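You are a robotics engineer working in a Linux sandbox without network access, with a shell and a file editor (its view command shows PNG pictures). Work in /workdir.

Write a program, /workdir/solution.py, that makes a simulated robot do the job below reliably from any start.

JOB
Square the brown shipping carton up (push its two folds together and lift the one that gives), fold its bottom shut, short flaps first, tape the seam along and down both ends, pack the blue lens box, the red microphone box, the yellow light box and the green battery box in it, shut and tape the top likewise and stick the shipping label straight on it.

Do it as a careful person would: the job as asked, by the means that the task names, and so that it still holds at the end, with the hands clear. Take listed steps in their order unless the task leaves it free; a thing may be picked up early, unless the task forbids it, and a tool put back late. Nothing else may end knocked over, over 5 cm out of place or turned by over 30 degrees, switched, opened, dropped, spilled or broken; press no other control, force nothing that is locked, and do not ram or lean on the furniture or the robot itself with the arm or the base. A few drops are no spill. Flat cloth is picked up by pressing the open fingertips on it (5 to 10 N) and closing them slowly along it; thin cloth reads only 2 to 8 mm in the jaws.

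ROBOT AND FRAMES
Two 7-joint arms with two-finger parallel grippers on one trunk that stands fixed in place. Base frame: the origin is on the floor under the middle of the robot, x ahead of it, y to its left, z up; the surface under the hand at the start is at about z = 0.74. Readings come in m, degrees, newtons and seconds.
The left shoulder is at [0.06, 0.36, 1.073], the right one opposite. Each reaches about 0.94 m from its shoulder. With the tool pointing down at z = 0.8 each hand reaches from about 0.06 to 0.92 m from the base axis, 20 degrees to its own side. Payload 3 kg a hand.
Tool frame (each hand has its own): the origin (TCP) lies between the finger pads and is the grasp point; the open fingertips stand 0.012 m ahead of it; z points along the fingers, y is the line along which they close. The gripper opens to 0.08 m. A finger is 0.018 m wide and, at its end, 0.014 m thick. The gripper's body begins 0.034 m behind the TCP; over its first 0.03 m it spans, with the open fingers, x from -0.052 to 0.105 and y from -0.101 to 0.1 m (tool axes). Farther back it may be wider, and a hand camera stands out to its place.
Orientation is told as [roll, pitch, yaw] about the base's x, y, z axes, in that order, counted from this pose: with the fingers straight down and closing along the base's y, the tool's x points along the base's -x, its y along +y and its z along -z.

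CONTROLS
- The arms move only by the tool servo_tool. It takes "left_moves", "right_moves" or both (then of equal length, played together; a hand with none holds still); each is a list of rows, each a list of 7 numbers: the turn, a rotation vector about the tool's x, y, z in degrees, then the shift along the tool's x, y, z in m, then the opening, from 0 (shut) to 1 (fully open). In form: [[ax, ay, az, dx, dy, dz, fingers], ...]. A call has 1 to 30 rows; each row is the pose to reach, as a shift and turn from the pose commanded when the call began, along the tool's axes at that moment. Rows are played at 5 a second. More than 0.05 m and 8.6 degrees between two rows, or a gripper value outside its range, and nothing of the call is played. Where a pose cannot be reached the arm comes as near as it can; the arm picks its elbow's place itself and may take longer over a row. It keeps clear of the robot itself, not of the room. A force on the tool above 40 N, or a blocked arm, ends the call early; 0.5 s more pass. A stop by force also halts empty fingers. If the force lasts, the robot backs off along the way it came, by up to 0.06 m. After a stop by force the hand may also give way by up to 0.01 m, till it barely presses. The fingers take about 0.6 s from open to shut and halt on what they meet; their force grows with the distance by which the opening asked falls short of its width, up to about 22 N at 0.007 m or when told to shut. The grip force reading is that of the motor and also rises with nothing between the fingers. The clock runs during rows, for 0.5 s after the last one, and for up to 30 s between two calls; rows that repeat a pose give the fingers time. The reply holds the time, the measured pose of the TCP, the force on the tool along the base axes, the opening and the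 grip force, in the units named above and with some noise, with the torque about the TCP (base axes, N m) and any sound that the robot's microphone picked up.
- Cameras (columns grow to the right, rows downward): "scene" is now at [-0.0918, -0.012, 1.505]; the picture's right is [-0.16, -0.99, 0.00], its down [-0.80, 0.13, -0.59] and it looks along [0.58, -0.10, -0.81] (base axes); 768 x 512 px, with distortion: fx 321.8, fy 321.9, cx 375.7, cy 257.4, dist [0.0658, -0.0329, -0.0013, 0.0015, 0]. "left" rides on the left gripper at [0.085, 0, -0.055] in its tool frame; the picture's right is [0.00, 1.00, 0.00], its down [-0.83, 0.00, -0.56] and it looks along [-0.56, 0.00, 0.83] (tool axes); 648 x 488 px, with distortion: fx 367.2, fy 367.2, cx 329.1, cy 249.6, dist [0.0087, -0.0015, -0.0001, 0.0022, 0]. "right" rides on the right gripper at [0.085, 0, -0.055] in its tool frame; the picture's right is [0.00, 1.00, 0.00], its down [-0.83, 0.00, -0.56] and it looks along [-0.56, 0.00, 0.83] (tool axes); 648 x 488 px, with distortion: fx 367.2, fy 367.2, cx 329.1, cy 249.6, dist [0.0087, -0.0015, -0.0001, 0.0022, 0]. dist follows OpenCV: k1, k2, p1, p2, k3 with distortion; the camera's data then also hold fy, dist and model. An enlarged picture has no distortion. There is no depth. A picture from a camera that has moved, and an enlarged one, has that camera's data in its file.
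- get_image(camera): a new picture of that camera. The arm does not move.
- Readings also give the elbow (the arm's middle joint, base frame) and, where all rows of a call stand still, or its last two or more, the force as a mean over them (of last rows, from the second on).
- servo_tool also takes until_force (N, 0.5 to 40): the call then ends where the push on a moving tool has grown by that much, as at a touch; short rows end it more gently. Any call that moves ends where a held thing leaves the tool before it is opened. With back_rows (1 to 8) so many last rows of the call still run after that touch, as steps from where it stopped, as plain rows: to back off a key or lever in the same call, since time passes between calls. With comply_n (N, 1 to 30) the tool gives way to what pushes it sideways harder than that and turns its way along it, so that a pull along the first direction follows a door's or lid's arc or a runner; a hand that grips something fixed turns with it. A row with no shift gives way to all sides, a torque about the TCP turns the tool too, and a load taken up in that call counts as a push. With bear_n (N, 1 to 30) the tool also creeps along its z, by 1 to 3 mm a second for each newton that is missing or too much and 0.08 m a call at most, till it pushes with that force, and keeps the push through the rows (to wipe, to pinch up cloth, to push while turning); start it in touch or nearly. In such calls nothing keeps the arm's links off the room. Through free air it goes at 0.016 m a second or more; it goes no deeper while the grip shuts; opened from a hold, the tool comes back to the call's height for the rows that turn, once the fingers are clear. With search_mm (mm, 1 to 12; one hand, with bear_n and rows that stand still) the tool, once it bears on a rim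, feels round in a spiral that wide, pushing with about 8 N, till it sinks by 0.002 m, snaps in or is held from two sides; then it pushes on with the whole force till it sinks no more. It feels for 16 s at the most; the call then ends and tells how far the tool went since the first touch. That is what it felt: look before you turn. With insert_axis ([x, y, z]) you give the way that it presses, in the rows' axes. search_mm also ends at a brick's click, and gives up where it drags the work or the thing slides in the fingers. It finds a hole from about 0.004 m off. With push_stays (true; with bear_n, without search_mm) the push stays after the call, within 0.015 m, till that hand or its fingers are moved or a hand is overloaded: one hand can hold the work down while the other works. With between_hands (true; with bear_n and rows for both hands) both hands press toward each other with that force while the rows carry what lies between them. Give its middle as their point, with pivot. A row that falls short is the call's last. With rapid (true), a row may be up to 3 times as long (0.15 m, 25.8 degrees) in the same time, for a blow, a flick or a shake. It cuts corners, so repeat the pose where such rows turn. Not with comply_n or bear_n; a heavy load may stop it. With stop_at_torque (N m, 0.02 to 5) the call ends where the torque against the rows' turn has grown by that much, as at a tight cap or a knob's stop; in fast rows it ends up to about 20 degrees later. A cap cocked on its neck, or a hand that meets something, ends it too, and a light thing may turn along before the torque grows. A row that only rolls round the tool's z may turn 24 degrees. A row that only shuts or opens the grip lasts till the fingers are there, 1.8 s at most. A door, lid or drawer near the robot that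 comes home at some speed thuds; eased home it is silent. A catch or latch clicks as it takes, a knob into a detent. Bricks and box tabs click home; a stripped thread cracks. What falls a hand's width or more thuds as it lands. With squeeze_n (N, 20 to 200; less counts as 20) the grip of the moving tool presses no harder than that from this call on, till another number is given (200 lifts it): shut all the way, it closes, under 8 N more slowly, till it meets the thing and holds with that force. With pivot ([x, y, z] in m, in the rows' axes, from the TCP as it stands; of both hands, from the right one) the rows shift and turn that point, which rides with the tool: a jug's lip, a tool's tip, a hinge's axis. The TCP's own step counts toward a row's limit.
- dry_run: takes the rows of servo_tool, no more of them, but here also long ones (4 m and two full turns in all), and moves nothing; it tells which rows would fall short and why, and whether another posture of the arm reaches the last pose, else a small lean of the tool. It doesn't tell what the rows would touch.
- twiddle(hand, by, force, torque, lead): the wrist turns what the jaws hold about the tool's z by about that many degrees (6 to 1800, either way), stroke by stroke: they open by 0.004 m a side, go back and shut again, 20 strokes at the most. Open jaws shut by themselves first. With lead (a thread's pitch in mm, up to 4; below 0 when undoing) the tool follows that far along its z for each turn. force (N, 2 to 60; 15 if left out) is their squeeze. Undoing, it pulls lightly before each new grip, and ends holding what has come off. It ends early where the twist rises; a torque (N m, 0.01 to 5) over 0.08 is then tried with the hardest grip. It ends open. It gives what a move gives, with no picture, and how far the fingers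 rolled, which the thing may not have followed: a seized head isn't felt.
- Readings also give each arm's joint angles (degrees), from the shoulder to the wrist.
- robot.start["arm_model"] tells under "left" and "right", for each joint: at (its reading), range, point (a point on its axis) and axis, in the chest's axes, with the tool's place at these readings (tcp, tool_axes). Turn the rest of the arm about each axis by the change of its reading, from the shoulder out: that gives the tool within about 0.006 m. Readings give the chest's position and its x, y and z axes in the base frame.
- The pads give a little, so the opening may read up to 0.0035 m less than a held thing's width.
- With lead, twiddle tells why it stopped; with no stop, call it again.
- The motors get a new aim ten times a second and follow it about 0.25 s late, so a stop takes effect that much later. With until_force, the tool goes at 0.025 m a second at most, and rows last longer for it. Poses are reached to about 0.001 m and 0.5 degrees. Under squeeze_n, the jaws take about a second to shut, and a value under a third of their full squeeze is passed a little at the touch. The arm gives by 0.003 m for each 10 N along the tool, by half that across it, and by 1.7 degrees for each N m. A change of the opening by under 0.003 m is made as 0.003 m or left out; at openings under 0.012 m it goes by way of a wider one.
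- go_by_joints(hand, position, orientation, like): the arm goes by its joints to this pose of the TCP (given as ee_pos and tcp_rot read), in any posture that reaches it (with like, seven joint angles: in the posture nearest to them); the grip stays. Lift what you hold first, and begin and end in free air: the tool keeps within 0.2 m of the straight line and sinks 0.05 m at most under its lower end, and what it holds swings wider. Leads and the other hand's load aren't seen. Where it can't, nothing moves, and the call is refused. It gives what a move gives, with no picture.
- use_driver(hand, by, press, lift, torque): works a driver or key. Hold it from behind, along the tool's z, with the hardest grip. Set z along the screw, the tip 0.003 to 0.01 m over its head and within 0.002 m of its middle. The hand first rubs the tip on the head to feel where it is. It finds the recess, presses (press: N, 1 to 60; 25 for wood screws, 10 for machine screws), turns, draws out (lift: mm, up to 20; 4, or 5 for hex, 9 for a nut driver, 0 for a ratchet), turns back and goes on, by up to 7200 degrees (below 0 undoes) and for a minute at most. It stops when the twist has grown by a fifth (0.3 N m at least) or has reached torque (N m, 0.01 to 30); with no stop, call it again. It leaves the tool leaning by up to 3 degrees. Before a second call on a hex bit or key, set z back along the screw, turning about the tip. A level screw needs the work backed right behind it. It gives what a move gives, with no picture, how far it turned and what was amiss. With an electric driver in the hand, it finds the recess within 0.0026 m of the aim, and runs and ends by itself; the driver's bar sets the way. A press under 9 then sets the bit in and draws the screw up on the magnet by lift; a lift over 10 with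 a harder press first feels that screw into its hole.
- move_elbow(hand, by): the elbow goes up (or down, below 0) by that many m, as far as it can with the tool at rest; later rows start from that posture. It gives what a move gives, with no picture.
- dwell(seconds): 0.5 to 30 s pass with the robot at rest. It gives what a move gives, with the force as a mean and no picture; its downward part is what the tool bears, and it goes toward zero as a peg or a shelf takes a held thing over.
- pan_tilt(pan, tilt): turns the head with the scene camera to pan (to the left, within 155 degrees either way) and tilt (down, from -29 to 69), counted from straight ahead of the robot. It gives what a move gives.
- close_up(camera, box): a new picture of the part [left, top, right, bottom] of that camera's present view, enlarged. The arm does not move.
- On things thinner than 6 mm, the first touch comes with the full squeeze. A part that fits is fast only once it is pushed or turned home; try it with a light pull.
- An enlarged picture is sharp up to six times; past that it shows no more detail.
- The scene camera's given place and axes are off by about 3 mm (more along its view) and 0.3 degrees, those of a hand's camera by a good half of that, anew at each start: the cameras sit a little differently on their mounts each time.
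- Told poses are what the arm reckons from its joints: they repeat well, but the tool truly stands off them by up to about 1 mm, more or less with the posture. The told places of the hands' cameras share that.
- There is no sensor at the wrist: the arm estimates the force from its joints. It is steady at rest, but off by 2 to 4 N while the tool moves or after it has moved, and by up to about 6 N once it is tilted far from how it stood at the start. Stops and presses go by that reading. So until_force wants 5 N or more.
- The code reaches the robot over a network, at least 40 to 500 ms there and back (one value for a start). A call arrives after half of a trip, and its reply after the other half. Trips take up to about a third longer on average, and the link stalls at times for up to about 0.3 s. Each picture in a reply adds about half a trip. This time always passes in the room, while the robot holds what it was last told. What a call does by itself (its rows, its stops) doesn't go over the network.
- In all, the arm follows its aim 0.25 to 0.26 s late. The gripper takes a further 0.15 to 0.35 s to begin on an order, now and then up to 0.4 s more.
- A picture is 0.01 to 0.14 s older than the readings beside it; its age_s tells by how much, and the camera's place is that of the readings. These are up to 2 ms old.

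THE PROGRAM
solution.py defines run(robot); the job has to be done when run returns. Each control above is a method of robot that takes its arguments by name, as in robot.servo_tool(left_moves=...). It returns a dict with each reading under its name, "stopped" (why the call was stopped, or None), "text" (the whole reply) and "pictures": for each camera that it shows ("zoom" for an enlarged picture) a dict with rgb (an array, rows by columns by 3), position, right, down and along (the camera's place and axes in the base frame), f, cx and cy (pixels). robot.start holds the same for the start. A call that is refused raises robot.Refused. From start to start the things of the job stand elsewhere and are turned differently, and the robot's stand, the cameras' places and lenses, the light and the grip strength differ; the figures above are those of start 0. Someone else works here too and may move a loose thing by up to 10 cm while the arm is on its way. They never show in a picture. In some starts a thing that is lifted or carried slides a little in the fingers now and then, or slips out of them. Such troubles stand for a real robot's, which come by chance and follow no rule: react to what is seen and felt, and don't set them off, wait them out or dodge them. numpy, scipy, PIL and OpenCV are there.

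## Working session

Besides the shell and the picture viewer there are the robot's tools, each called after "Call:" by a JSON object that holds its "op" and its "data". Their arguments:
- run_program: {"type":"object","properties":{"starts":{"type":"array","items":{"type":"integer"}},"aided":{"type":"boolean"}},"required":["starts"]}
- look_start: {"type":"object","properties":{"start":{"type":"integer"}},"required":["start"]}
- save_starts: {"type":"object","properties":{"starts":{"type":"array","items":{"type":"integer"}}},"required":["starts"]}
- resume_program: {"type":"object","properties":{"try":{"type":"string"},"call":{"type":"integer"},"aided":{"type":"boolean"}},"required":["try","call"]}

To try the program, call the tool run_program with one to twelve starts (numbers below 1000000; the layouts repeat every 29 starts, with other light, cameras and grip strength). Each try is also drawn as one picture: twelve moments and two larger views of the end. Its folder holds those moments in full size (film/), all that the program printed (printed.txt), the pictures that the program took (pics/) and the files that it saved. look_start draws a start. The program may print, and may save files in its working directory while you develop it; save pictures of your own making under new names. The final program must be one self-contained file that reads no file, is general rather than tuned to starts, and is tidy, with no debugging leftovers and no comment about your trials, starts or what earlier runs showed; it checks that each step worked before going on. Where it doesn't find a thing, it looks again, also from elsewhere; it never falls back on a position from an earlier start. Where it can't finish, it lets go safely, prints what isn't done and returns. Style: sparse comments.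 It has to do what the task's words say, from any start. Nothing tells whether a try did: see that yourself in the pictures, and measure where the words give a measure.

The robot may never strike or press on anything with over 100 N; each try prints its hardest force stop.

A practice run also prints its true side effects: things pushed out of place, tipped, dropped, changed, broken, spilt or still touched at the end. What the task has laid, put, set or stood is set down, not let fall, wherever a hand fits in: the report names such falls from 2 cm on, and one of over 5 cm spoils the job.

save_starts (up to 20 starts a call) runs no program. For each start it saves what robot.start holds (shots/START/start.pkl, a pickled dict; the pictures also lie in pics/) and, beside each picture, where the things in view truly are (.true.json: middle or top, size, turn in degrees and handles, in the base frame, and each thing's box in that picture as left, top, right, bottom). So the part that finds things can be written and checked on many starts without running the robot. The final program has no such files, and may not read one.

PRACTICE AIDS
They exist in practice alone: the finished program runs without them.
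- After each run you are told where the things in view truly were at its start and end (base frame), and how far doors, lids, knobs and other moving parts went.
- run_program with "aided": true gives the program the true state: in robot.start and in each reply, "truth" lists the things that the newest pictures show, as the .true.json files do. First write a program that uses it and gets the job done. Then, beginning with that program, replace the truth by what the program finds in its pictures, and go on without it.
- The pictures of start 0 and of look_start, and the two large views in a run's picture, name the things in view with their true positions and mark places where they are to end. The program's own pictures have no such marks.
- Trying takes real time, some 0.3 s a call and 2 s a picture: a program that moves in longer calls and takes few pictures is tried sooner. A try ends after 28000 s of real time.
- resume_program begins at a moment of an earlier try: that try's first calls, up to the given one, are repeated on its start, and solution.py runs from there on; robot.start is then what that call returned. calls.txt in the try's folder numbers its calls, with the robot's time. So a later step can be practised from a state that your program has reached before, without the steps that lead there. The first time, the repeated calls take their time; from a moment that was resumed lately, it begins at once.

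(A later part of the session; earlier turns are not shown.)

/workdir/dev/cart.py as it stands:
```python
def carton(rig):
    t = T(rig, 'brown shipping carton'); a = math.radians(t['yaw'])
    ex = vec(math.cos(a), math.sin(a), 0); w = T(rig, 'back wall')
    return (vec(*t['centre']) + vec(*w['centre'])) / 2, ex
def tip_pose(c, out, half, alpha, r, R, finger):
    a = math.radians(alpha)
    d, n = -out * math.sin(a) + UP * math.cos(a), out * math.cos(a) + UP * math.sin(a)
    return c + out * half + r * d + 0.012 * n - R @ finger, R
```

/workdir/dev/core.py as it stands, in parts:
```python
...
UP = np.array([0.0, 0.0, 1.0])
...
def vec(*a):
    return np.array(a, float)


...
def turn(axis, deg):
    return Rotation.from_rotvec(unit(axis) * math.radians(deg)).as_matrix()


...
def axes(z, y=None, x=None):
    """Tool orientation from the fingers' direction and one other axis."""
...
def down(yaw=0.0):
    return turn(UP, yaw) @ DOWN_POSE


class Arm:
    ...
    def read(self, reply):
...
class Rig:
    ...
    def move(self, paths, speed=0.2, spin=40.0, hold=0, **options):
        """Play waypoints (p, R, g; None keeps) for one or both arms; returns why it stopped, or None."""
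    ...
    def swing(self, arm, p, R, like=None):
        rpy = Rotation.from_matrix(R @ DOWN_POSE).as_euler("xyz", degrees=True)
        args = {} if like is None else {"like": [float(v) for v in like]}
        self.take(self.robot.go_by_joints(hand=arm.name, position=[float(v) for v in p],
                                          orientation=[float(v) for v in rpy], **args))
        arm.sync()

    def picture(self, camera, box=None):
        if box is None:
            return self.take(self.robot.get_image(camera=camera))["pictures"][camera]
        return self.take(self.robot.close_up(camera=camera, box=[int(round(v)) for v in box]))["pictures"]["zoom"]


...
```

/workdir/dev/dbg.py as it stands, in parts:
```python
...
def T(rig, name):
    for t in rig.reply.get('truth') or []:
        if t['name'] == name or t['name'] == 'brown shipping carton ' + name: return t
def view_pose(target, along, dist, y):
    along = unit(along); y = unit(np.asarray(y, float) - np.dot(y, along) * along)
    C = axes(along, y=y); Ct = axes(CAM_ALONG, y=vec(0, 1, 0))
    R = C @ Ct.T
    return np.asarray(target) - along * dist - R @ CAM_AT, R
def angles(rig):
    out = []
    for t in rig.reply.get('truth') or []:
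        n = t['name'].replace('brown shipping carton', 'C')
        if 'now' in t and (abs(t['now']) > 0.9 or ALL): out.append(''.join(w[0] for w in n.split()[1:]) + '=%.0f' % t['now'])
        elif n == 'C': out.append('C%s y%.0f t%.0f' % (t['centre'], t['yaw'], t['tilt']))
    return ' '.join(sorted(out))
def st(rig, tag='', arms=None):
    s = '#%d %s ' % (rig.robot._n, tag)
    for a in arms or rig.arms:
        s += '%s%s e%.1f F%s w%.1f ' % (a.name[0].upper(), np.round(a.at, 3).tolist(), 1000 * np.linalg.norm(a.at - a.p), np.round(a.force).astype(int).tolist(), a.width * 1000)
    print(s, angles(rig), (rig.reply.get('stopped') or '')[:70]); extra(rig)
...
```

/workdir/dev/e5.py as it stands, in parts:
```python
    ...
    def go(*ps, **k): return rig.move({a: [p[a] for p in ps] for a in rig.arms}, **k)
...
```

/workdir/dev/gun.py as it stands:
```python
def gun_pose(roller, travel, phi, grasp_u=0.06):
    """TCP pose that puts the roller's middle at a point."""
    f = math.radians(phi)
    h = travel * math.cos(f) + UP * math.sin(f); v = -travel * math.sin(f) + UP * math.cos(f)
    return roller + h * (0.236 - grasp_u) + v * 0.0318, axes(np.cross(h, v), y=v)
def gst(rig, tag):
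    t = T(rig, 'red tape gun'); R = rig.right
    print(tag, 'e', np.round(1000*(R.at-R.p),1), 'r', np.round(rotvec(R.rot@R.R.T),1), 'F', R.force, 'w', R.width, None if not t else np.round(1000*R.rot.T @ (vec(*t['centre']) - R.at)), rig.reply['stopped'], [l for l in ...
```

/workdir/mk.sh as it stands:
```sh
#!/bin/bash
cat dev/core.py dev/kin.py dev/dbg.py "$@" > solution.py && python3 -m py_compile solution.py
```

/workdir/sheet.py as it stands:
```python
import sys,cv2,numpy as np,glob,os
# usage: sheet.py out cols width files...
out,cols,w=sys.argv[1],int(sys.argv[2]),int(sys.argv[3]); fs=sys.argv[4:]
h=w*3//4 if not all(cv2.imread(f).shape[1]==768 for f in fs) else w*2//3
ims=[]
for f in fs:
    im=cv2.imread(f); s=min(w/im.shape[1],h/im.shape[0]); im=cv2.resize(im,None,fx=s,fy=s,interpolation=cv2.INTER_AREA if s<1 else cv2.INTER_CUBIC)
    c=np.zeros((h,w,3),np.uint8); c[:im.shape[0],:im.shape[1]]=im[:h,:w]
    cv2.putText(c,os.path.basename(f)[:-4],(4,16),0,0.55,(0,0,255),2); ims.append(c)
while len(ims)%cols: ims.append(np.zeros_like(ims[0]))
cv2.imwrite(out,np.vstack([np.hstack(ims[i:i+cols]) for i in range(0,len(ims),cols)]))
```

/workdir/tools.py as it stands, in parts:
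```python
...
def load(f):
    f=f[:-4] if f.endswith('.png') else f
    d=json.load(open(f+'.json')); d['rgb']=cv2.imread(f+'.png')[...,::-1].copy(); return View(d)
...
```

Call:
{"op": "resume_program", "data": {"try": "018_start25", "call": 41, "aided": true}}

```text
start 25: the program ran to its end; ended at 114 s after 17 calls; force stops 0; side effects: none; picture: runs/021_start25/film.png
truly, at the start (base frame, m): brown shipping carton middle [0.557, 0.113, 0.742], turned -92.0 degrees; blue lens box middle [0.708, 0.387, 0.766], turned -86.0 degrees; brown shipping carton inside top [0.512, 0.115, 0.823], turned -92.0 degrees; red microphone box middle [0.682, 0.299, 0.76], turned -2.0 degrees; yellow light box middle [0.575, 0.389, 0.759], turned 3.0 degrees; green battery box middle [0.558, 0.299, 0.758], turned -5.0 degrees; shipping label middle [0.7, -0.397, 0.825], turned -90.0 degrees; brown shipping carton back bottom flap middle [0.459, -0.043, 0.751], turned to 0.0 degrees (shut 90.0, open 0.0); brown shipping carton back wall middle [0.551, -0.047, 0.751], turned to 178.0 degrees (shut 90.0, open 0.0); brown shipping carton back top flap middle [0.642, -0.05, 0.751], turned to 0.0 degrees (shut 90.0, open 0.0); brown shipping carton front bottom flap middle [0.466, 0.117, 0.742], turned to 0.0 degrees (shut 90.0, open 0.0); shallow goods tray middle [0.63, 0.345, 0.747], turned -90.0 degrees; brown shipping carton left bottom flap middle [0.471, 0.147, 0.748], turned to 0.0 degrees (shut 90.0, open 0.0); brown shipping carton left wall middle [0.558, 0.143, 0.748], turned to 2.0 degrees (shut 90.0, open 0.0); brown shipping carton front top flap middle [0.648, 0.109, 0.742], turned to 0.0 degrees (shut 90.0, open 0.0); brown shipping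 carton left top flap middle [0.646, 0.14, 0.748], turned to 0.0 degrees (shut 90.0, open 0.0)
truly, at the end (base frame, m): brown shipping carton middle [0.503, 0.103, 0.871], turned -178.0 degrees; blue lens box middle [0.708, 0.387, 0.766], turned -86.0 degrees; brown shipping carton inside top [0.507, 0.022, 0.916], turned -178.0 degrees; red microphone box middle [0.682, 0.299, 0.76], turned -2.0 degrees; yellow light box middle [0.575, 0.389, 0.759], turned 3.0 degrees; green battery box middle [0.558, 0.299, 0.758], turned -5.0 degrees; shipping label middle [0.7, -0.397, 0.825], turned -90.0 degrees; brown shipping carton front bottom flap middle [0.504, 0.075, 0.951], turned to 44.8 degrees (shut 90.0, open 0.0); brown shipping carton back bottom flap middle [0.504, -0.032, 0.951], turned to 44.7 degrees (shut 90.0, open 0.0); brown shipping carton back wall middle [0.505, -0.06, 0.871], turned to 91.8 degrees (shut 90.0, open 0.0); brown shipping carton left bottom flap middle [0.576, 0.025, 0.914], turned to 96.6 degrees (shut 90.0, open 0.0); brown shipping carton right bottom flap middle [0.433, 0.017, 0.916], turned to 93.4 degrees (shut 90.0, open 0.0); brown shipping carton left wall middle [0.616, 0.026, 0.871], turned to 88.2 degrees (shut 90.0, open 0.0); brown shipping carton right wall middle [0.392, 0.017, 0.871], turned to 88.2 degrees (shut 90.0, open 0.0); brown shipping carton front top flap middle [0.503, 0.102, 0.78], turned to 1.6 degrees (shut 90.0, open 0.0); brown shipping carton back top flap middle [0.505, -0.06, 0.78], turned to 1.0 degrees (shut 90.0, open 0.0)
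truly, parts that move: brown shipping carton back bottom flap turns from 90 (shut) to 0 (open) degrees: 0 at the start, 0 to 86.4 on the way, 44.7 at the end; brown shipping carton back wall turns from 90 (shut) to 0 (open) degrees: 178 at the start, 90.8 to 178 on the way, 91.8 at the end; brown shipping carton back top flap turns from 90 (shut) to 0 (open) degrees: 0 at the start, 0 to 1 on the way, 1 at the end; brown shipping carton front bottom flap turns from 90 (shut) to 0 (open) degrees: 0 at the start, 0 to 86.7 on the way, 44.8 at the end; brown shipping carton left bottom flap turns from 90 (shut) to 0 (open) degrees: 0 at the start, 0 to 172 on the way, 96.6 at the end; brown shipping carton left wall turns from 90 (shut) to 0 (open) degrees: 2 at the start, 2 to 89.2 on the way, 88.2 at the end; brown shipping carton front top flap turns from 90 (shut) to 0 (open) degrees: 0 at the start, 0 to 1.6 on the way, 1.6 at the end; brown shipping carton left top flap turns from 90 (shut) to 0 (open) degrees: 0 at the start, 0 to 0 on the way, 0 at the end
[0.5035 0.0185 0.9215] [-0.9994 -0.0349  0.    ]
#2  L[0.383, 0.014, 0.958] e0.7 F[0, -1, 1] w80.0 R[0.624, 0.022, 0.957] e1.0 F[0, 0, -1] w80.0  C[0.504, 0.1, 0.871] y-178 t90 bw=92 fbf=1 lbf=77 lw=88 rbf=63 rw=88 
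#3  L[0.39, 0.014, 0.917] e1.1 F[0, 0, 2] w80.0 R[0.617, 0.022, 0.916] e0.6 F[0, 2, 1] w80.0  C[0.503, 0.1, 0.871] y-178 t90 bw=92 fbf=1 lbf=84 lw=88 rbf=83 rw=88 
#4  L[0.381, 0.014, 0.892] e2.0 F[6, 0, 1] w80.0 R[0.626, 0.023, 0.891] e1.2 F[-4, 1, 3] w80.0  C[0.503, 0.101, 0.871] y-178 t90 bw=92 fbf=1 lbf=132 lw=88 rbf=128 rw=88 
#5  L[0.368, 0.014, 0.9] e2.1 F[5, 0, -1] w80.0 R[0.64, 0.023, 0.898] e2.0 F[-5, 1, 0] w80.0  C[0.5, 0.1, 0.871] y-178 t90 bw=91 fbf=1 lbf=159 lw=89 rbf=151 rw=89 
#6  L[0.36, 0.014, 0.899] e2.2 F[7, -1, -2] w80.0 R[0.648, 0.023, 0.899] e1.7 F[-5, 1, -1] w80.0  C[0.5, 0.1, 0.873] y-178 t90 bw=91 fbf=1 lbf=172 lw=89 rbf=164 rw=89 
#7  L[0.357, 0.013, 0.9] e2.4 F[9, 0, 0] w80.0 R[0.649, 0.024, 0.898] e3.4 F[-9, 0, -1] w80.0  C[0.501, 0.101, 0.874] y-177 t90 bw=91 fbf=1 lbf=172 lw=89 rbf=172 rw=89 
#8  L[0.383, 0.014, 0.929] e0.3 F[-1, 0, -1] w80.0 R[0.624, 0.022, 0.928] e0.7 F[0, 2, 0] w80.0  C[0.502, 0.1, 0.871] y-177 t90 bw=91 fbf=1 lbf=97 lw=89 rbf=94 rw=89 
#9  L[0.383, 0.014, 1.029] e1.0 F[1, -2, 0] w80.0 R[0.624, 0.022, 1.028] e0.6 F[0, 2, 1] w80.0  C[0.502, 0.1, 0.871] y-177 t90 bw=91 fbf=1 lbf=97 lw=89 rbf=94 rw=89 
#10  L[0.5, 0.133, 0.979] e1.1 F[-1, 0, 1] w80.0 R[0.507, -0.096, 0.977] e0.8 F[1, 2, -2] w80.0  C[0.502, 0.1, 0.871] y-177 t90 bw=91 fbf=1 lbf=97 lw=89 rbf=94 rw=89 
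#12  L[0.501, 0.105, 0.983] e1.9 F[-2, 7, -1] w80.0 R[0.507, -0.068, 0.982] e1.1 F[0, -4, -2] w80.0  C[0.502, 0.101, 0.873] y-178 t90 bbf=11 bw=91 fbf=12 lbf=97 lw=89 rbf=94 rw=89 
#13  L[0.502, 0.072, 0.974] e2.2 F[0, 8, 0] w80.0 R[0.506, -0.036, 0.974] e2.5 F[0, -5, 0] w80.0  C[0.503, 0.103, 0.871] y-178 t90 bbf=42 bw=91 fbf=44 lbf=97 lw=89 rbf=94 rw=89 
#14  L[0.503, 0.053, 0.954] e3.4 F[0, 5, 4] w80.0 R[0.505, -0.016, 0.954] e2.8 F[0, -3, 3] w80.0  C[0.503, 0.104, 0.871] y-177 t90 bbf=72 bw=92 fbf=72 ftf=1 lbf=97 lw=88 rbf=94 rw=88 
#15  L[0.503, 0.047, 0.942] e2.7 F[0, 3, 4] w79.8 R[0.505, -0.011, 0.942] e2.8 F[0, -2, 4] w80.0  C[0.503, 0.104, 0.871] y-177 t90 bbf=86 bw=92 fbf=87 ftf=1 lbf=97 lw=88 rbf=94 rw=88 
#17  L[0.497, 0.195, 1.041] e2.1 F[-1, 0, -2] w80.0 R[0.509, -0.159, 1.04] e0.6 F[-1, 2, -2] w80.0  C[0.503, 0.103, 0.871] y-178 t90 bbf=45 btf=1 bw=92 fbf=45 ftf=2 lbf=97 lw=88 rbf=93 rw=88
```

```bash
cd /workdir
sed -n '/^def run/,$p' runs/015_start25/solution.py; sed -n '/^def run/,$p' runs/016_start25/solution.py; tail -3 runs/021_start25/calls.txt; ls runs/015_start25/pics runs/016_start25/pics
```

```text
def run(robot):
    rig = Rig(robot); L, R = rig.arms
    rig.move({R: [(vec(0.5,-0.45,1.15),)]})
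    rig.picture('scene')
    t = T(rig, 'red tape gun'); a = math.radians(t['yaw']); u, v = vec(math.cos(a), math.sin(a), 0), vec(-math.sin(a), math.cos(a), 0)
    g = vec(*t['handles'][0]) + 0.06 * u
    rig.move({R: [(g + 0.12 * UP, down(t['yaw']), 0.6), (g,)]}, speed=0.15); gst(rig, 'open')
    rig.go(R, g=0.0, hold=6); gst(rig, 'shut')
    rig.go(R, g + 0.03 * UP, speed=0.05, hold=3); gst(rig, 'up')
    rig.go(R, g + 0.2 * UP, speed=0.1, hold=3); gst(rig, 'up2')
    rig.picture('scene', [330,130,690,370])
    trav = vec(-1, 0, 0)
    p, Rm = gun_pose(vec(0.62, -0.03, 0.86), trav, 70)
    rig.go(R, p, Rm, speed=0.1, spin=30, hold=3); gst(rig, 'upright'); print(R.joints)
    rig.move({L: [(vec(0.56, 0.13, 0.86), turn((1,0,0), -35) @ down(90), 0.5)]})
    rig.move({L: [(vec(0.56, 0.13, 0.76),)]}, speed=0.05); st(rig)
    rig.picture('scene', [250,100,610,340]); rig.picture('left'); rig.picture('right')
def run(robot):
    rig = Rig(robot); L, R = rig.arms; R.g = 0.0
    rig.picture('scene', [250,130,550,330])
    trav = vec(-1, 0, 0)
    def to(x, z, phi, tag, **k):
        rig.go(R, *gun_pose(vec(x, -0.03, z), trav, phi), hold=2, **k); gst(rig, tag)
    to(0.65, 0.775, 70, 'above', speed=0.1)
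    to(0.65, 0.764, 70, 'touch', speed=0.02)
    to(0.65, 0.761, 70, 'press', speed=0.02)
    to(0.60, 0.761, 70, 'd1', speed=0.04)
    to(0.53, 0.761, 70, 'd2', speed=0.04)
    rig.picture('scene', [250,130,550,330])
    to(0.50, 0.80, 70, 'lift', speed=0.04)
    rig.picture('scene', [250,130,550,330])
    to(0.50, 0.81, 100, 'tilt', speed=0.04, spin=15)
    rig.picture('scene', [250,130,550,330])
    to(0.50, 0.82, 130, 'tilt2', speed=0.04, spin=15)
    rig.picture('scene', [250,130,550,330])
    to(0.47, 0.84, 140, 'pull', speed=0.04, spin=15)
    rig.picture('scene', [250,130,550,330])
    to(0.47, 0.9, 90, 'away', speed=0.06, spin=25)
    rig.picture('scene', [250,130,550,330])
    print(rig.reply['truth'][-1])
56 110.8 s close_up
57 113.1 s servo_tool
58 113.4 s close_up
runs/015_start25/pics:
000_left.json
000_left.png
000_right.json
000_right.png
000_scene.json
000_scene.png
002_scene.json
002_scene.png
009_zoom.json
009_zoom.png
015_zoom.json
015_zoom.png
016_left.json
016_left.png
017_right.json
017_right.png

runs/016_start25/pics:
016_zoom.json
016_zoom.png
024_zoom.json
024_zoom.png
026_zoom.json
026_zoom.png
029_zoom.json
029_zoom.png
031_zoom.json
031_zoom.png
034_zoom.json
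034_zoom.png
037_zoom.json
037_zoom.png
```

```bash
cd /workdir && cat > dev/e6.py <<'E'
def run(robot):
    rig = Rig(robot); L, R = rig.arms
    c, ex = carton(rig); c[2] = 0.9255; print(c, ex)
    t = -ex if ex[0] > 0 else ex; n = np.cross(t, UP)
    rig.picture('scene')
    tt = T(rig, 'red tape gun'); a = math.radians(tt['yaw']); u = vec(math.cos(a), math.sin(a), 0)
    g = vec(*tt['handles'][0]) + 0.06 * u
    rig.move({R: [(g + 0.25 * UP, down(tt['yaw']), 0.6), (g + 0.1 * UP,), (g,)], L: [(vec(0.5, 0.35, 1.1), down(0))]}, speed=0.15)
    rig.go(R, g=0.0, hold=6)
    rig.go(R, g + 0.03 * UP, speed=0.05); rig.go(R, g + 0.35 * UP, speed=0.15)
    roller = vec(0.6, 0.0, 1.06)
    rig.go(R, *gun_pose(roller, t, 90), speed=0.15, spin=30, hold=2); gst(rig, 'up'); print(R.joints)
    for along in ((0, -1, 0), (0.7, -0.7, 0.0)):
        p, Rm = view_pose(roller + 0.02 * UP, along, 0.2, np.cross(along, UP) * -1)
        try: rig.swing(L, p, Rm)
        except robot.Refused as e: print(e); continue
        rig.picture('left', [164, 122, 484, 366])
E
./mk.sh dev/gun.py dev/cart.py dev/e6.py; python3 - <<'E'
exec(open('/workdir/tools.py').read()); exec(open('/workdir/dev/dbg.py').read())
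for along in ((0,-1,0),(0.7,-0.7,0)):
    for s in (1,-1):
        p,R=view_pose(vec(.6,0,1.08),along,0.2,s*np.cross(along,UP)); print(s,p,R[:,2],R[:,0])
E
```

```text
1 [0.6    0.1067 1.0406] [ 0.     -0.8271  0.5621] [0.     0.5621 0.8271]
-1 [0.6    0.1067 1.1194] [ 0.     -0.8271 -0.5621] [ 0.      0.5621 -0.8271]
1 [0.5245 0.0755 1.0406] [ 0.5848 -0.5848  0.5621] [-0.3974  0.3974  0.8271]
-1 [0.5245 0.0755 1.1194] [ 0.5848 -0.5848 -0.5621] [-0.3974  0.3974 -0.8271]
```

Call:
{"op": "resume_program", "data": {"try": "021_start25", "call": 58, "aided": true}}

```text
start 25: the program crashed; ended at 114 s after 1 calls; force stops 0; side effects: none; picture: runs/022_start25/film.png
truly, at the start (base frame, m): brown shipping carton middle [0.557, 0.113, 0.742], turned -92.0 degrees; blue lens box middle [0.708, 0.387, 0.766], turned -86.0 degrees; brown shipping carton inside top [0.512, 0.115, 0.823], turned -92.0 degrees; red microphone box middle [0.682, 0.299, 0.76], turned -2.0 degrees; yellow light box middle [0.575, 0.389, 0.759], turned 3.0 degrees; green battery box middle [0.558, 0.299, 0.758], turned -5.0 degrees; shipping label middle [0.7, -0.397, 0.825], turned -90.0 degrees; brown shipping carton back bottom flap middle [0.459, -0.043, 0.751], turned to 0.0 degrees (shut 90.0, open 0.0); brown shipping carton back wall middle [0.551, -0.047, 0.751], turned to 178.0 degrees (shut 90.0, open 0.0); brown shipping carton back top flap middle [0.642, -0.05, 0.751], turned to 0.0 degrees (shut 90.0, open 0.0); brown shipping carton front bottom flap middle [0.466, 0.117, 0.742], turned to 0.0 degrees (shut 90.0, open 0.0); shallow goods tray middle [0.63, 0.345, 0.747], turned -90.0 degrees; brown shipping carton left bottom flap middle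 [0.471, 0.147, 0.748], turned to 0.0 degrees (shut 90.0, open 0.0); brown shipping carton left wall middle [0.558, 0.143, 0.748], turned to 2.0 degrees (shut 90.0, open 0.0); brown shipping carton front top flap middle [0.648, 0.109, 0.742], turned to 0.0 degrees (shut 90.0, open 0.0); brown shipping carton left top flap middle [0.646, 0.14, 0.748], turned to 0.0 degrees (shut 90.0, open 0.0)
truly, at the end (base frame, m): brown shipping carton middle [0.503, 0.103, 0.871], turned -178.0 degrees; blue lens box middle [0.708, 0.387, 0.766], turned -86.0 degrees; brown shipping carton inside top [0.507, 0.022, 0.916], turned -178.0 degrees; red microphone box middle [0.682, 0.299, 0.76], turned -2.0 degrees; yellow light box middle [0.575, 0.389, 0.759], turned 3.0 degrees; green battery box middle [0.558, 0.299, 0.758], turned -5.0 degrees; shipping label middle [0.7, -0.397, 0.825], turned -90.0 degrees; brown shipping carton front bottom flap middle [0.504, 0.075, 0.951], turned to 44.8 degrees (shut 90.0, open 0.0); brown shipping carton back bottom flap middle [0.504, -0.032, 0.951], turned to 44.7 degrees (shut 90.0, open 0.0); brown shipping carton back wall middle [0.505, -0.06, 0.871], turned to 91.8 degrees (shut 90.0, open 0.0); brown shipping carton left bottom flap middle [0.576, 0.025, 0.914], turned to 96.6 degrees (shut 90.0, open 0.0); brown shipping carton right bottom flap middle [0.433, 0.017, 0.916], turned to 93.4 degrees (shut 90.0, open 0.0); brown shipping carton left wall middle [0.616, 0.026, 0.871], turned to 88.2 degrees (shut 90.0, open 0.0); brown shipping carton right wall middle [0.392, 0.017, 0.871], turned to 88.2 degrees (shut 90.0, open 0.0); brown shipping carton front top flap middle [0.503, 0.102, 0.78], turned to 1.6 degrees (shut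 90.0, open 0.0); brown shipping carton back top flap middle [0.505, -0.06, 0.78], turned to 1.0 degrees (shut 90.0, open 0.0)
truly, parts that move: brown shipping carton back bottom flap turns from 90 (shut) to 0 (open) degrees: 0 at the start, 0 to 86.4 on the way, 44.7 at the end; brown shipping carton back wall turns from 90 (shut) to 0 (open) degrees: 178 at the start, 90.8 to 178 on the way, 91.8 at the end; brown shipping carton back top flap turns from 90 (shut) to 0 (open) degrees: 0 at the start, 0 to 1 on the way, 1 at the end; brown shipping carton front bottom flap turns from 90 (shut) to 0 (open) degrees: 0 at the start, 0 to 86.7 on the way, 44.8 at the end; brown shipping carton left bottom flap turns from 90 (shut) to 0 (open) degrees: 0 at the start, 0 to 172 on the way, 96.6 at the end; brown shipping carton left wall turns from 90 (shut) to 0 (open) degrees: 2 at the start, 2 to 89.2 on the way, 88.2 at the end; brown shipping carton front top flap turns from 90 (shut) to 0 (open) degrees: 0 at the start, 0 to 1.6 on the way, 1.6 at the end; brown shipping carton left top flap turns from 90 (shut) to 0 (open) degrees: 0 at the start, 0 to 0 on the way, 0 at the end
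[0.504  0.0215 0.9255] [-0.9994 -0.0349  0.    ]
Traceback (most recent call last):
  File "solution.py", line 263, in run
    tt = T(rig, 'red tape gun'); a = math.radians(tt['yaw']); u = vec(math.cos(a), math.sin(a), 0)
                                                  ~~^^^^^^^
TypeError: 'NoneType' object is not subscriptable
```

```bash
cd /workdir && sed -i "s/tt = T(rig, 'red tape gun'); a/tt = {'yaw': 9.0, 'handles': [[0.5465, -0.290, 0.779]]}; a/; /^    rig.picture('scene')$/d" dev/e6.py && ./mk.sh dev/gun.py dev/cart.py dev/e6.py
```

```text
(no output)
```

Call:
{"op": "resume_program", "data": {"try": "021_start25", "call": 58, "aided": true}}

```text
start 25: the program ran to its end; ended at 137 s after 9 calls; force stops 1, the hardest at 40 N; side effects: none; picture: runs/023_start25/film.png
truly, at the start (base frame, m): brown shipping carton middle [0.557, 0.113, 0.742], turned -92.0 degrees; blue lens box middle [0.708, 0.387, 0.766], turned -86.0 degrees; brown shipping carton inside top [0.512, 0.115, 0.823], turned -92.0 degrees; red microphone box middle [0.682, 0.299, 0.76], turned -2.0 degrees; yellow light box middle [0.575, 0.389, 0.759], turned 3.0 degrees; green battery box middle [0.558, 0.299, 0.758], turned -5.0 degrees; shipping label middle [0.7, -0.397, 0.825], turned -90.0 degrees; brown shipping carton back bottom flap middle [0.459, -0.043, 0.751], turned to 0.0 degrees (shut 90.0, open 0.0); brown shipping carton back wall middle [0.551, -0.047, 0.751], turned to 178.0 degrees (shut 90.0, open 0.0); brown shipping carton back top flap middle [0.642, -0.05, 0.751], turned to 0.0 degrees (shut 90.0, open 0.0); brown shipping carton front bottom flap middle [0.466, 0.117, 0.742], turned to 0.0 degrees (shut 90.0,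 open 0.0); shallow goods tray middle [0.63, 0.345, 0.747], turned -90.0 degrees; brown shipping carton left bottom flap middle [0.471, 0.147, 0.748], turned to 0.0 degrees (shut 90.0, open 0.0); brown shipping carton left wall middle [0.558, 0.143, 0.748], turned to 2.0 degrees (shut 90.0, open 0.0); brown shipping carton front top flap middle [0.648, 0.109, 0.742], turned to 0.0 degrees (shut 90.0, open 0.0); brown shipping carton left top flap middle [0.646, 0.14, 0.748], turned to 0.0 degrees (shut 90.0, open 0.0)
truly, at the end (base frame, m): brown shipping carton middle [0.503, 0.103, 0.871], turned -178.0 degrees; blue lens box middle [0.708, 0.387, 0.766], turned -86.0 degrees; brown shipping carton inside top [0.507, 0.022, 0.916], turned -178.0 degrees; red microphone box middle [0.682, 0.299, 0.76], turned -2.0 degrees; yellow light box middle [0.575, 0.389, 0.759], turned 3.0 degrees; green battery box middle [0.558, 0.299, 0.758], turned -5.0 degrees; shipping label middle [0.7, -0.397, 0.825], turned -90.0 degrees; brown shipping carton front bottom flap middle [0.504, 0.075, 0.951], turned to 44.8 degrees (shut 90.0, open 0.0); brown shipping carton back bottom flap middle [0.504, -0.032, 0.951], turned to 44.7 degrees (shut 90.0, open 0.0); brown shipping carton left bottom flap middle [0.576, 0.025, 0.914], turned to 96.6 degrees (shut 90.0, open 0.0); brown shipping carton right bottom flap middle [0.433, 0.017, 0.916], turned to 93.4 degrees (shut 90.0, open 0.0); brown shipping carton left wall middle [0.616, 0.026, 0.871], turned to 88.2 degrees (shut 90.0, open 0.0); brown shipping carton back wall middle [0.505, -0.06, 0.871], turned to 91.8 degrees (shut 90.0, open 0.0); brown shipping carton right wall middle [0.392, 0.017, 0.871], turned to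 88.2 degrees (shut 90.0, open 0.0); brown shipping carton front top flap middle [0.503, 0.102, 0.78], turned to 1.6 degrees (shut 90.0, open 0.0); brown shipping carton left top flap middle [0.616, 0.026, 0.784], turned to 0.0 degrees (shut 90.0, open 0.0)
truly, parts that move: brown shipping carton back bottom flap turns from 90 (shut) to 0 (open) degrees: 0 at the start, 0 to 44.7 on the way, 44.7 at the end; brown shipping carton back wall turns from 90 (shut) to 0 (open) degrees: 178 at the start, 91.8 to 178 on the way, 91.8 at the end; brown shipping carton back top flap turns from 90 (shut) to 0 (open) degrees: 0 at the start, 0 to 1 on the way, 1 at the end; brown shipping carton front bottom flap turns from 90 (shut) to 0 (open) degrees: 0 at the start, 0 to 44.8 on the way, 44.8 at the end; brown shipping carton left bottom flap turns from 90 (shut) to 0 (open) degrees: 0 at the start, 0 to 96.6 on the way, 96.6 at the end; brown shipping carton left wall turns from 90 (shut) to 0 (open) degrees: 2 at the start, 2 to 88.2 on the way, 88.2 at the end; brown shipping carton front top flap turns from 90 (shut) to 0 (open) degrees: 0 at the start, 0 to 1.6 on the way, 1.6 at the end; brown shipping carton left top flap turns from 90 (shut) to 0 (open) degrees: 0 at the start, 0 to 0 on the way, 0 at the end
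[0.504  0.0215 0.9255] [-0.9994 -0.0349  0.    ]
up e [ 2.  -0.3 -0.6] r [0.1 0.2 0.2] F [-0.1  3.1 -3.9] w 0.0 None None []
[ 16.2  11.4   0.5 104.3  96.4  77.   63.8]
```

```bash
cd /workdir && ls runs/023_start25/pics; python3 sheet.py v/a.png 2 648 $(ls runs/023_start25/pics/*zoom.png | tail -2); tail -3 runs/023_start25/calls.txt
```

```text
080_zoom.json
080_zoom.png
089_zoom.json
089_zoom.png
091_zoom.json
091_zoom.png
65 134.2 s close_up
66 136.6 s go_by_joints
67 136.8 s close_up
```

View /workdir/v/a.png

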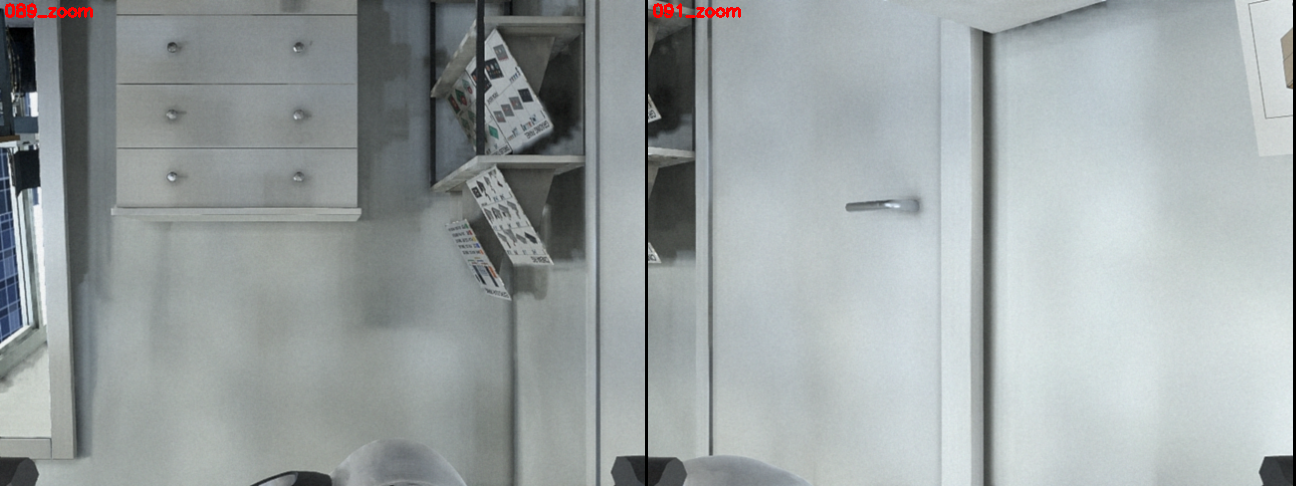

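```bash
cd /workdir && grep -l "tape gun" shots/*/pics/*.true.json | head -40 | while read f; do python3 -c "
import json,sys,math
d=json.load(open('$f')); d=d if isinstance(d,list) else d['things']
for t in d:
    if t['name']=='red tape gun':
        a=math.radians(t['yaw']); dx,dy=t['handles'][0][0]-t['centre'][0],t['handles'][0][1]-t['centre'][1]
        print('$f'[6:20],t['centre'],t['yaw'],t['handles'],t['size'],round(dx*math.cos(a)+dy*math.sin(a),4),round(-dx*math.sin(a)+dy*math.cos(a),4))"; done | head -8; head -c 600 runs/015_start25/printed.txt; cat runs/023_start25/calls.txt | tail -10
```

```text
1/pics/000_lef [0.44, -0.173, 0.779] 0.0 [[0.346, -0.19, 0.779]] [0.307, 0.125, 0.058] -0.094 -0.017
1/pics/000_rig [0.44, -0.173, 0.779] 0.0 [[0.346, -0.19, 0.779]] [0.307, 0.125, 0.058] -0.094 -0.017
1/pics/000_sce [0.44, -0.173, 0.779] 0.0 [[0.346, -0.19, 0.779]] [0.307, 0.125, 0.058] -0.094 -0.017
10/pics/000_le [0.451, -0.338, 0.779] 0.0 [[0.358, -0.356, 0.779]] [0.307, 0.125, 0.058] -0.093 -0.018
10/pics/000_ri [0.451, -0.338, 0.779] 0.0 [[0.358, -0.356, 0.779]] [0.307, 0.125, 0.058] -0.093 -0.018
10/pics/000_sc [0.451, -0.338, 0.779] 0.0 [[0.358, -0.356, 0.779]] [0.307, 0.125, 0.058] -0.093 -0.018
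11/pics/000_le [0.489, -0.245, 0.779] -1.0 [[0.396, -0.261, 0.779]] [0.307, 0.125, 0.058] -0.0927 -0.0176
11/pics/000_ri [0.489, -0.245, 0.779] -1.0 [[0.396, -0.261, 0.779]] [0.307, 0.125, 0.058] -0.0927 -0.0176
open [ 0.6057 -0.2903  0.7788] [ 0.6  1.  -0.1] [-0.16 -0.08 -0.01] w 0.0481 0.0 gun in tool (array([-0.0343,  0.0182, -0.0002]), array([ 0.0597,  0.0004, -0.0002]), 0) None
shut [ 0.6057 -0.2904  0.7788] [ 0.7  0.6 -0.4] [-0.19  0.08 -0.13] w 0.0219 33.0 gun in tool (array([-0.0343,  0.0173, -0.0002]), array([ 0.0597,  0.0005, -0.0002]), 0) None
up [ 0.6051 -0.2908  0.8083] [-0.3  0.7 -4.2] [-0.01  0.03 -0.07] w 0.0219 33.2 gun in tool (array([-0.0339,  0.0178,  0.0005]), array([ 0.0601, -0.0002,  0.0001]), 0) None
up2 [ 0.606  -0.2906  0.9786] [ 0.7  1.2 -4.2] [-0.34  0.49 -0.34] w 0.0219 3258 113.4 s close_up
59 118.6 s servo_tool
60 121.4 s servo_tool
61 122.3 s servo_tool
62 125.3 s servo_tool
63 130.7 s servo_tool
64 133.9 s go_by_joints
65 134.2 s close_up
66 136.6 s go_by_joints
67 136.8 s close_upException ignored on flushing sys.stdout:
BrokenPipeError: [Errno 32] Broken pipe
Exception ignored on flushing sys.stdout:
BrokenPipeError: [Errno 32] Broken pipe
Exception ignored on flushing sys.stdout:
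BrokenPipeError: [Errno 32] Broken pipe
Exception ignored on flushing sys.stdout:
BrokenPipeError: [Errno 32] Broken pipe
Exception ignored on flushing sys.stdout:
BrokenPipeError: [Errno 32] Broken pipe
Exception ignored on flushing sys.stdout:
BrokenPipeError: [Errno 32] Broken pipe
Exception ignored on flushing sys.stdout:
BrokenPipeError: [Errno 32] Broken pipe
Exception ignored on flushing sys.stdout:
BrokenPipeError: [Errno 32] Broken pipe
Exception ignored on flushing sys.stdout:
BrokenPipeError: [Errno 32] Broken pipe
Exception ignored on flushing sys.stdout:
BrokenPipeError: [Errno 32] Broken pipe
Exception ignored on flushing sys.stdout:
BrokenPipeError: [Errno 32] Broken pipe
Exception ignored on flushing sys.stdout:
BrokenPipeError: [Errno 32] Broken pipe
Exception ignored on flushing sys.stdout:
BrokenPipeError: [Errno 32] Broken pipe
Exception ignored on flushing sys.stdout:
BrokenPipeError: [Errno 32] Broken pipe
Exception ignored on flushing sys.stdout:
BrokenPipeError: [Errno 32] Broken pipe
Exception ignored on flushing sys.stdout:
BrokenPipeError: [Errno 32] Broken pipe
Exception ignored on flushing sys.stdout:
BrokenPipeError: [Errno 32] Broken pipe
Exception ignored on flushing sys.stdout:
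BrokenPipeError: [Errno 32] Broken pipe
Exception ignored on flushing sys.stdout:
BrokenPipeError: [Errno 32] Broken pipe
Exception ignored on flushing sys.stdout:
BrokenPipeError: [Errno 32] Broken pipe
Exception ignored on flushing sys.stdout:
BrokenPipeError: [Errno 32] Broken pipe
Exception ignored on flushing sys.stdout:
BrokenPipeError: [Errno 32] Broken pipe
Exception ignored on flushing sys.stdout:
BrokenPipeError: [Errno 32] Broken pipe
Exception ignored on flushing sys.stdout:
BrokenPipeError: [Errno 32] Broken pipe
Exception ignored on flushing sys.stdout:
BrokenPipeError: [Errno 32] Broken pipe
Exception ignored on flushing sys.stdout:
BrokenPipeError: [Errno 32] Broken pipe
Exception ignored on flushing sys.stdout:
BrokenPipeError: [Errno 32] Broken pipe
Exception ignored on flushing sys.stdout:
BrokenPipeError: [Errno 32] Broken pipe
Exception ignored on flushing sys.stdout:
BrokenPipeError: [Errno 32] Broken pipe
Exception ignored on flushing sys.stdout:
BrokenPipeError: [Errno 32] Broken pipe
Exception ignored on flushing sys.stdout:
BrokenPipeError: [Errno 32] Broken pipe
Exception ignored on flushing sys.stdout:
BrokenPipeError: [Errno 32] Broken pipe
```

```bash
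cd /workdir && sed -i "s/0.5465, -0.290, 0.779/0.5474, -0.304, 0.779/" dev/e6.py && ./mk.sh dev/gun.py dev/cart.py dev/e6.py
```

```text
(no output)
```

Call:
{"op": "resume_program", "data": {"try": "021_start25", "call": 58, "aided": true}}

```text
start 25: the program ran to its end; ended at 137 s after 9 calls; force stops 0; side effects: tape gun is still touched; picture: runs/024_start25/film.png
truly, at the start (base frame, m): brown shipping carton middle [0.557, 0.113, 0.742], turned -92.0 degrees; blue lens box middle [0.708, 0.387, 0.766], turned -86.0 degrees; brown shipping carton inside top [0.512, 0.115, 0.823], turned -92.0 degrees; red microphone box middle [0.682, 0.299, 0.76], turned -2.0 degrees; yellow light box middle [0.575, 0.389, 0.759], turned 3.0 degrees; green battery box middle [0.558, 0.299, 0.758], turned -5.0 degrees; shipping label middle [0.7, -0.397, 0.825], turned -90.0 degrees; brown shipping carton back bottom flap middle [0.459, -0.043, 0.751], turned to 0.0 degrees (shut 90.0, open 0.0); brown shipping carton back wall middle [0.551, -0.047, 0.751], turned to 178.0 degrees (shut 90.0, open 0.0); brown shipping carton back top flap middle [0.642, -0.05, 0.751], turned to 0.0 degrees (shut 90.0, open 0.0); brown shipping carton front bottom flap middle [0.466, 0.117, 0.742], turned to 0.0 degrees (shut 90.0, open 0.0); shallow goods tray middle [0.63, 0.345, 0.747], turned -90.0 degrees; brown shipping carton left bottom flap middle [0.471, 0.147, 0.748], turned to 0.0 degrees (shut 90.0, open 0.0); brown shipping carton left wall middle [0.558, 0.143, 0.748], turned to 2.0 degrees (shut 90.0, open 0.0); brown shipping carton front top flap middle [0.648, 0.109, 0.742], turned to 0.0 degrees (shut 90.0, open 0.0); brown shipping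 carton left top flap middle [0.646, 0.14, 0.748], turned to 0.0 degrees (shut 90.0, open 0.0)
truly, at the end (base frame, m): brown shipping carton middle [0.503, 0.103, 0.871], turned -178.0 degrees; blue lens box middle [0.708, 0.387, 0.766], turned -86.0 degrees; brown shipping carton inside top [0.507, 0.022, 0.916], turned -178.0 degrees; red microphone box middle [0.682, 0.299, 0.76], turned -2.0 degrees; yellow light box middle [0.575, 0.389, 0.759], turned 3.0 degrees; green battery box middle [0.558, 0.299, 0.758], turned -5.0 degrees; shipping label middle [0.7, -0.397, 0.825], turned -90.0 degrees; red tape gun middle [0.65, 0.0, 1.201], turned 138.0 degrees; brown shipping carton front bottom flap middle [0.504, 0.075, 0.951], turned to 44.8 degrees (shut 90.0, open 0.0); brown shipping carton back bottom flap middle [0.504, -0.032, 0.951], turned to 44.7 degrees (shut 90.0, open 0.0); brown shipping carton left bottom flap middle [0.576, 0.025, 0.914], turned to 96.6 degrees (shut 90.0, open 0.0); brown shipping carton right bottom flap middle [0.433, 0.017, 0.916], turned to 93.4 degrees (shut 90.0, open 0.0); brown shipping carton left wall middle [0.616, 0.026, 0.871], turned to 88.2 degrees (shut 90.0, open 0.0); brown shipping carton back wall middle [0.505, -0.06, 0.871], turned to 91.8 degrees (shut 90.0, open 0.0); brown shipping carton right wall middle [0.392, 0.017, 0.871], turned to 88.2 degrees (shut 90.0, open 0.0); brown shipping carton front top flap middle [0.503, 0.102, 0.78], turned to 1.6 degrees (shut 90.0, open 0.0)
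truly, parts that move: brown shipping carton back bottom flap turns from 90 (shut) to 0 (open) degrees: 0 at the start, 0 to 44.7 on the way, 44.7 at the end; brown shipping carton back wall turns from 90 (shut) to 0 (open) degrees: 178 at the start, 91.8 to 178 on the way, 91.8 at the end; brown shipping carton back top flap turns from 90 (shut) to 0 (open) degrees: 0 at the start, 0 to 1 on the way, 1 at the end; brown shipping carton front bottom flap turns from 90 (shut) to 0 (open) degrees: 0 at the start, 0 to 44.8 on the way, 44.8 at the end; brown shipping carton left bottom flap turns from 90 (shut) to 0 (open) degrees: 0 at the start, 0 to 96.6 on the way, 96.6 at the end; brown shipping carton left wall turns from 90 (shut) to 0 (open) degrees: 2 at the start, 2 to 88.2 on the way, 88.2 at the end; brown shipping carton front top flap turns from 90 (shut) to 0 (open) degrees: 0 at the start, 0 to 1.6 on the way, 1.6 at the end; brown shipping carton left top flap turns from 90 (shut) to 0 (open) degrees: 0 at the start, 0 to 0 on the way, 0 at the end
[0.504  0.0215 0.9255] [-0.9994 -0.0349  0.    ]
up e [ 0.7 -0.4 -0.2] r [-0.   0.  -0.1] F [ 0.7  2.5 -7.7] w 0.0219 [-34.  18.  -0.] None []
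[ 15.6  11.    1.3 104.7  96.3  76.5  63.5]
```

```bash
cd /workdir && python3 sheet.py v/a.png 2 648 $(ls runs/024_start25/pics/*zoom.png | tail -2); tail -3 runs/024_start25/calls.txt
```

```text
65 134.6 s close_up
66 136.9 s go_by_joints
67 137.2 s close_up
```

View /workdir/v/a.png

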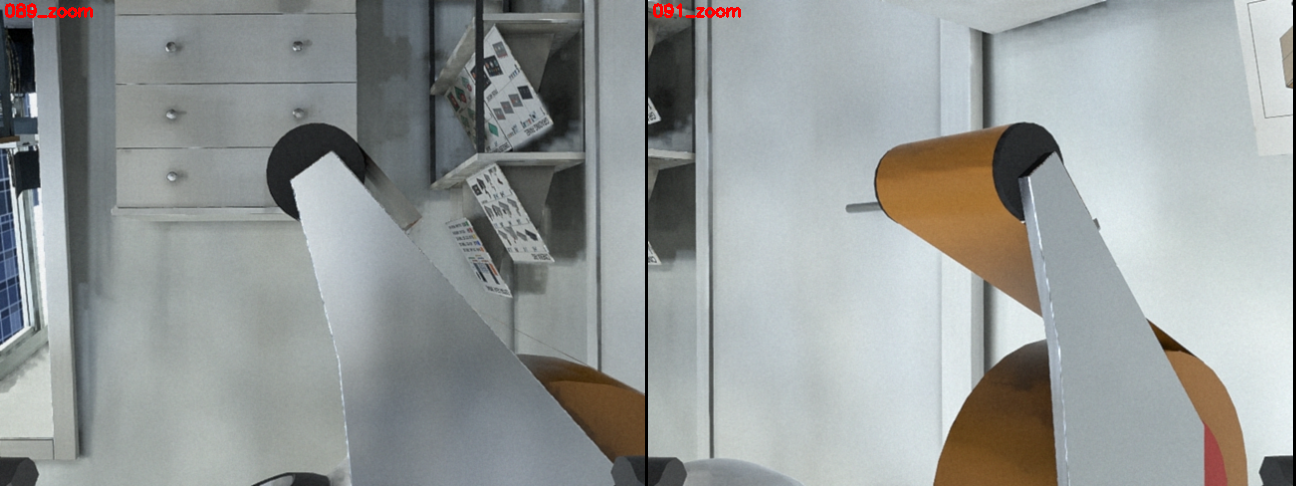

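```bash
cd /workdir && cat > dev/e7.py <<'E'
def run(robot):
    rig = Rig(robot); L, R = rig.arms; R.g = 0.0
    c, t = vec(0.505, 0.0215, 0.925), vec(-0.9994, -0.0349, 0); n = np.cross(t, UP)
    def to(s, z, phi, tag, **k):
        r = rig.go(R, *gun_pose(c + s * t + z * UP, t, phi), hold=2, **k); st(rig, tag); return r
    RL = turn(np.cross(UP, t), 20) @ axes(-UP, x=t)
    hold = c + 0.06 * t + 0.002 * UP - 0.012 * RL[:, 2]
    rig.go(L, L.p + vec(-0.1, 0.1, 0))
    rig.swing(L, hold + 0.12 * UP, RL)
    to(-0.15, 0.08, 120, 'near', speed=0.1, spin=25)
    rig.go(L, hold + 0.06 * UP, g=0.75); rig.go(L, hold - 0.005 * UP, speed=0.05, hold=2); st(rig, 'held')
    to(-0.135, -0.055, 122, 'by wall', speed=0.08)
    to(-0.120, -0.055, 122, 'press', speed=0.02)
    to(-0.120, -0.03, 122, 'up', speed=0.03)
    to(-0.120, -0.005, 122, 'up', speed=0.03)
    rig.move({R: [gun_pose(c + t * (-0.11 - 0.012 * math.cos(math.radians(a))) + UP * (-0.002 + 0.012 * math.sin(math.radians(a))), t, 122 - a / 4) for a in (20, 45, 70, 90)]}, speed=0.03, hold=2); st(rig, 'corner')
    to(-0.08, 0.009, 90, 'top', speed=0.03, spin=15)
    to(-0.05, 0.009, 90, 'top', speed=0.03, spin=15)
    rig.picture('scene', [290,140,470,280]); rig.picture('left')
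    print(R.joints)
E
./mk.sh dev/gun.py dev/cart.py dev/e7.py; sed -i "s/if 'now' in t and (abs(t\['now'\]) > 0.9 or ALL)/if 'now' in t and (abs(t['now']) > 2.5 or ALL) and n not in ('C left wall', 'C right wall')/" dev/dbg.py; ./mk.sh dev/gun.py dev/cart.py dev/e7.py
```

```text
(no output)
```

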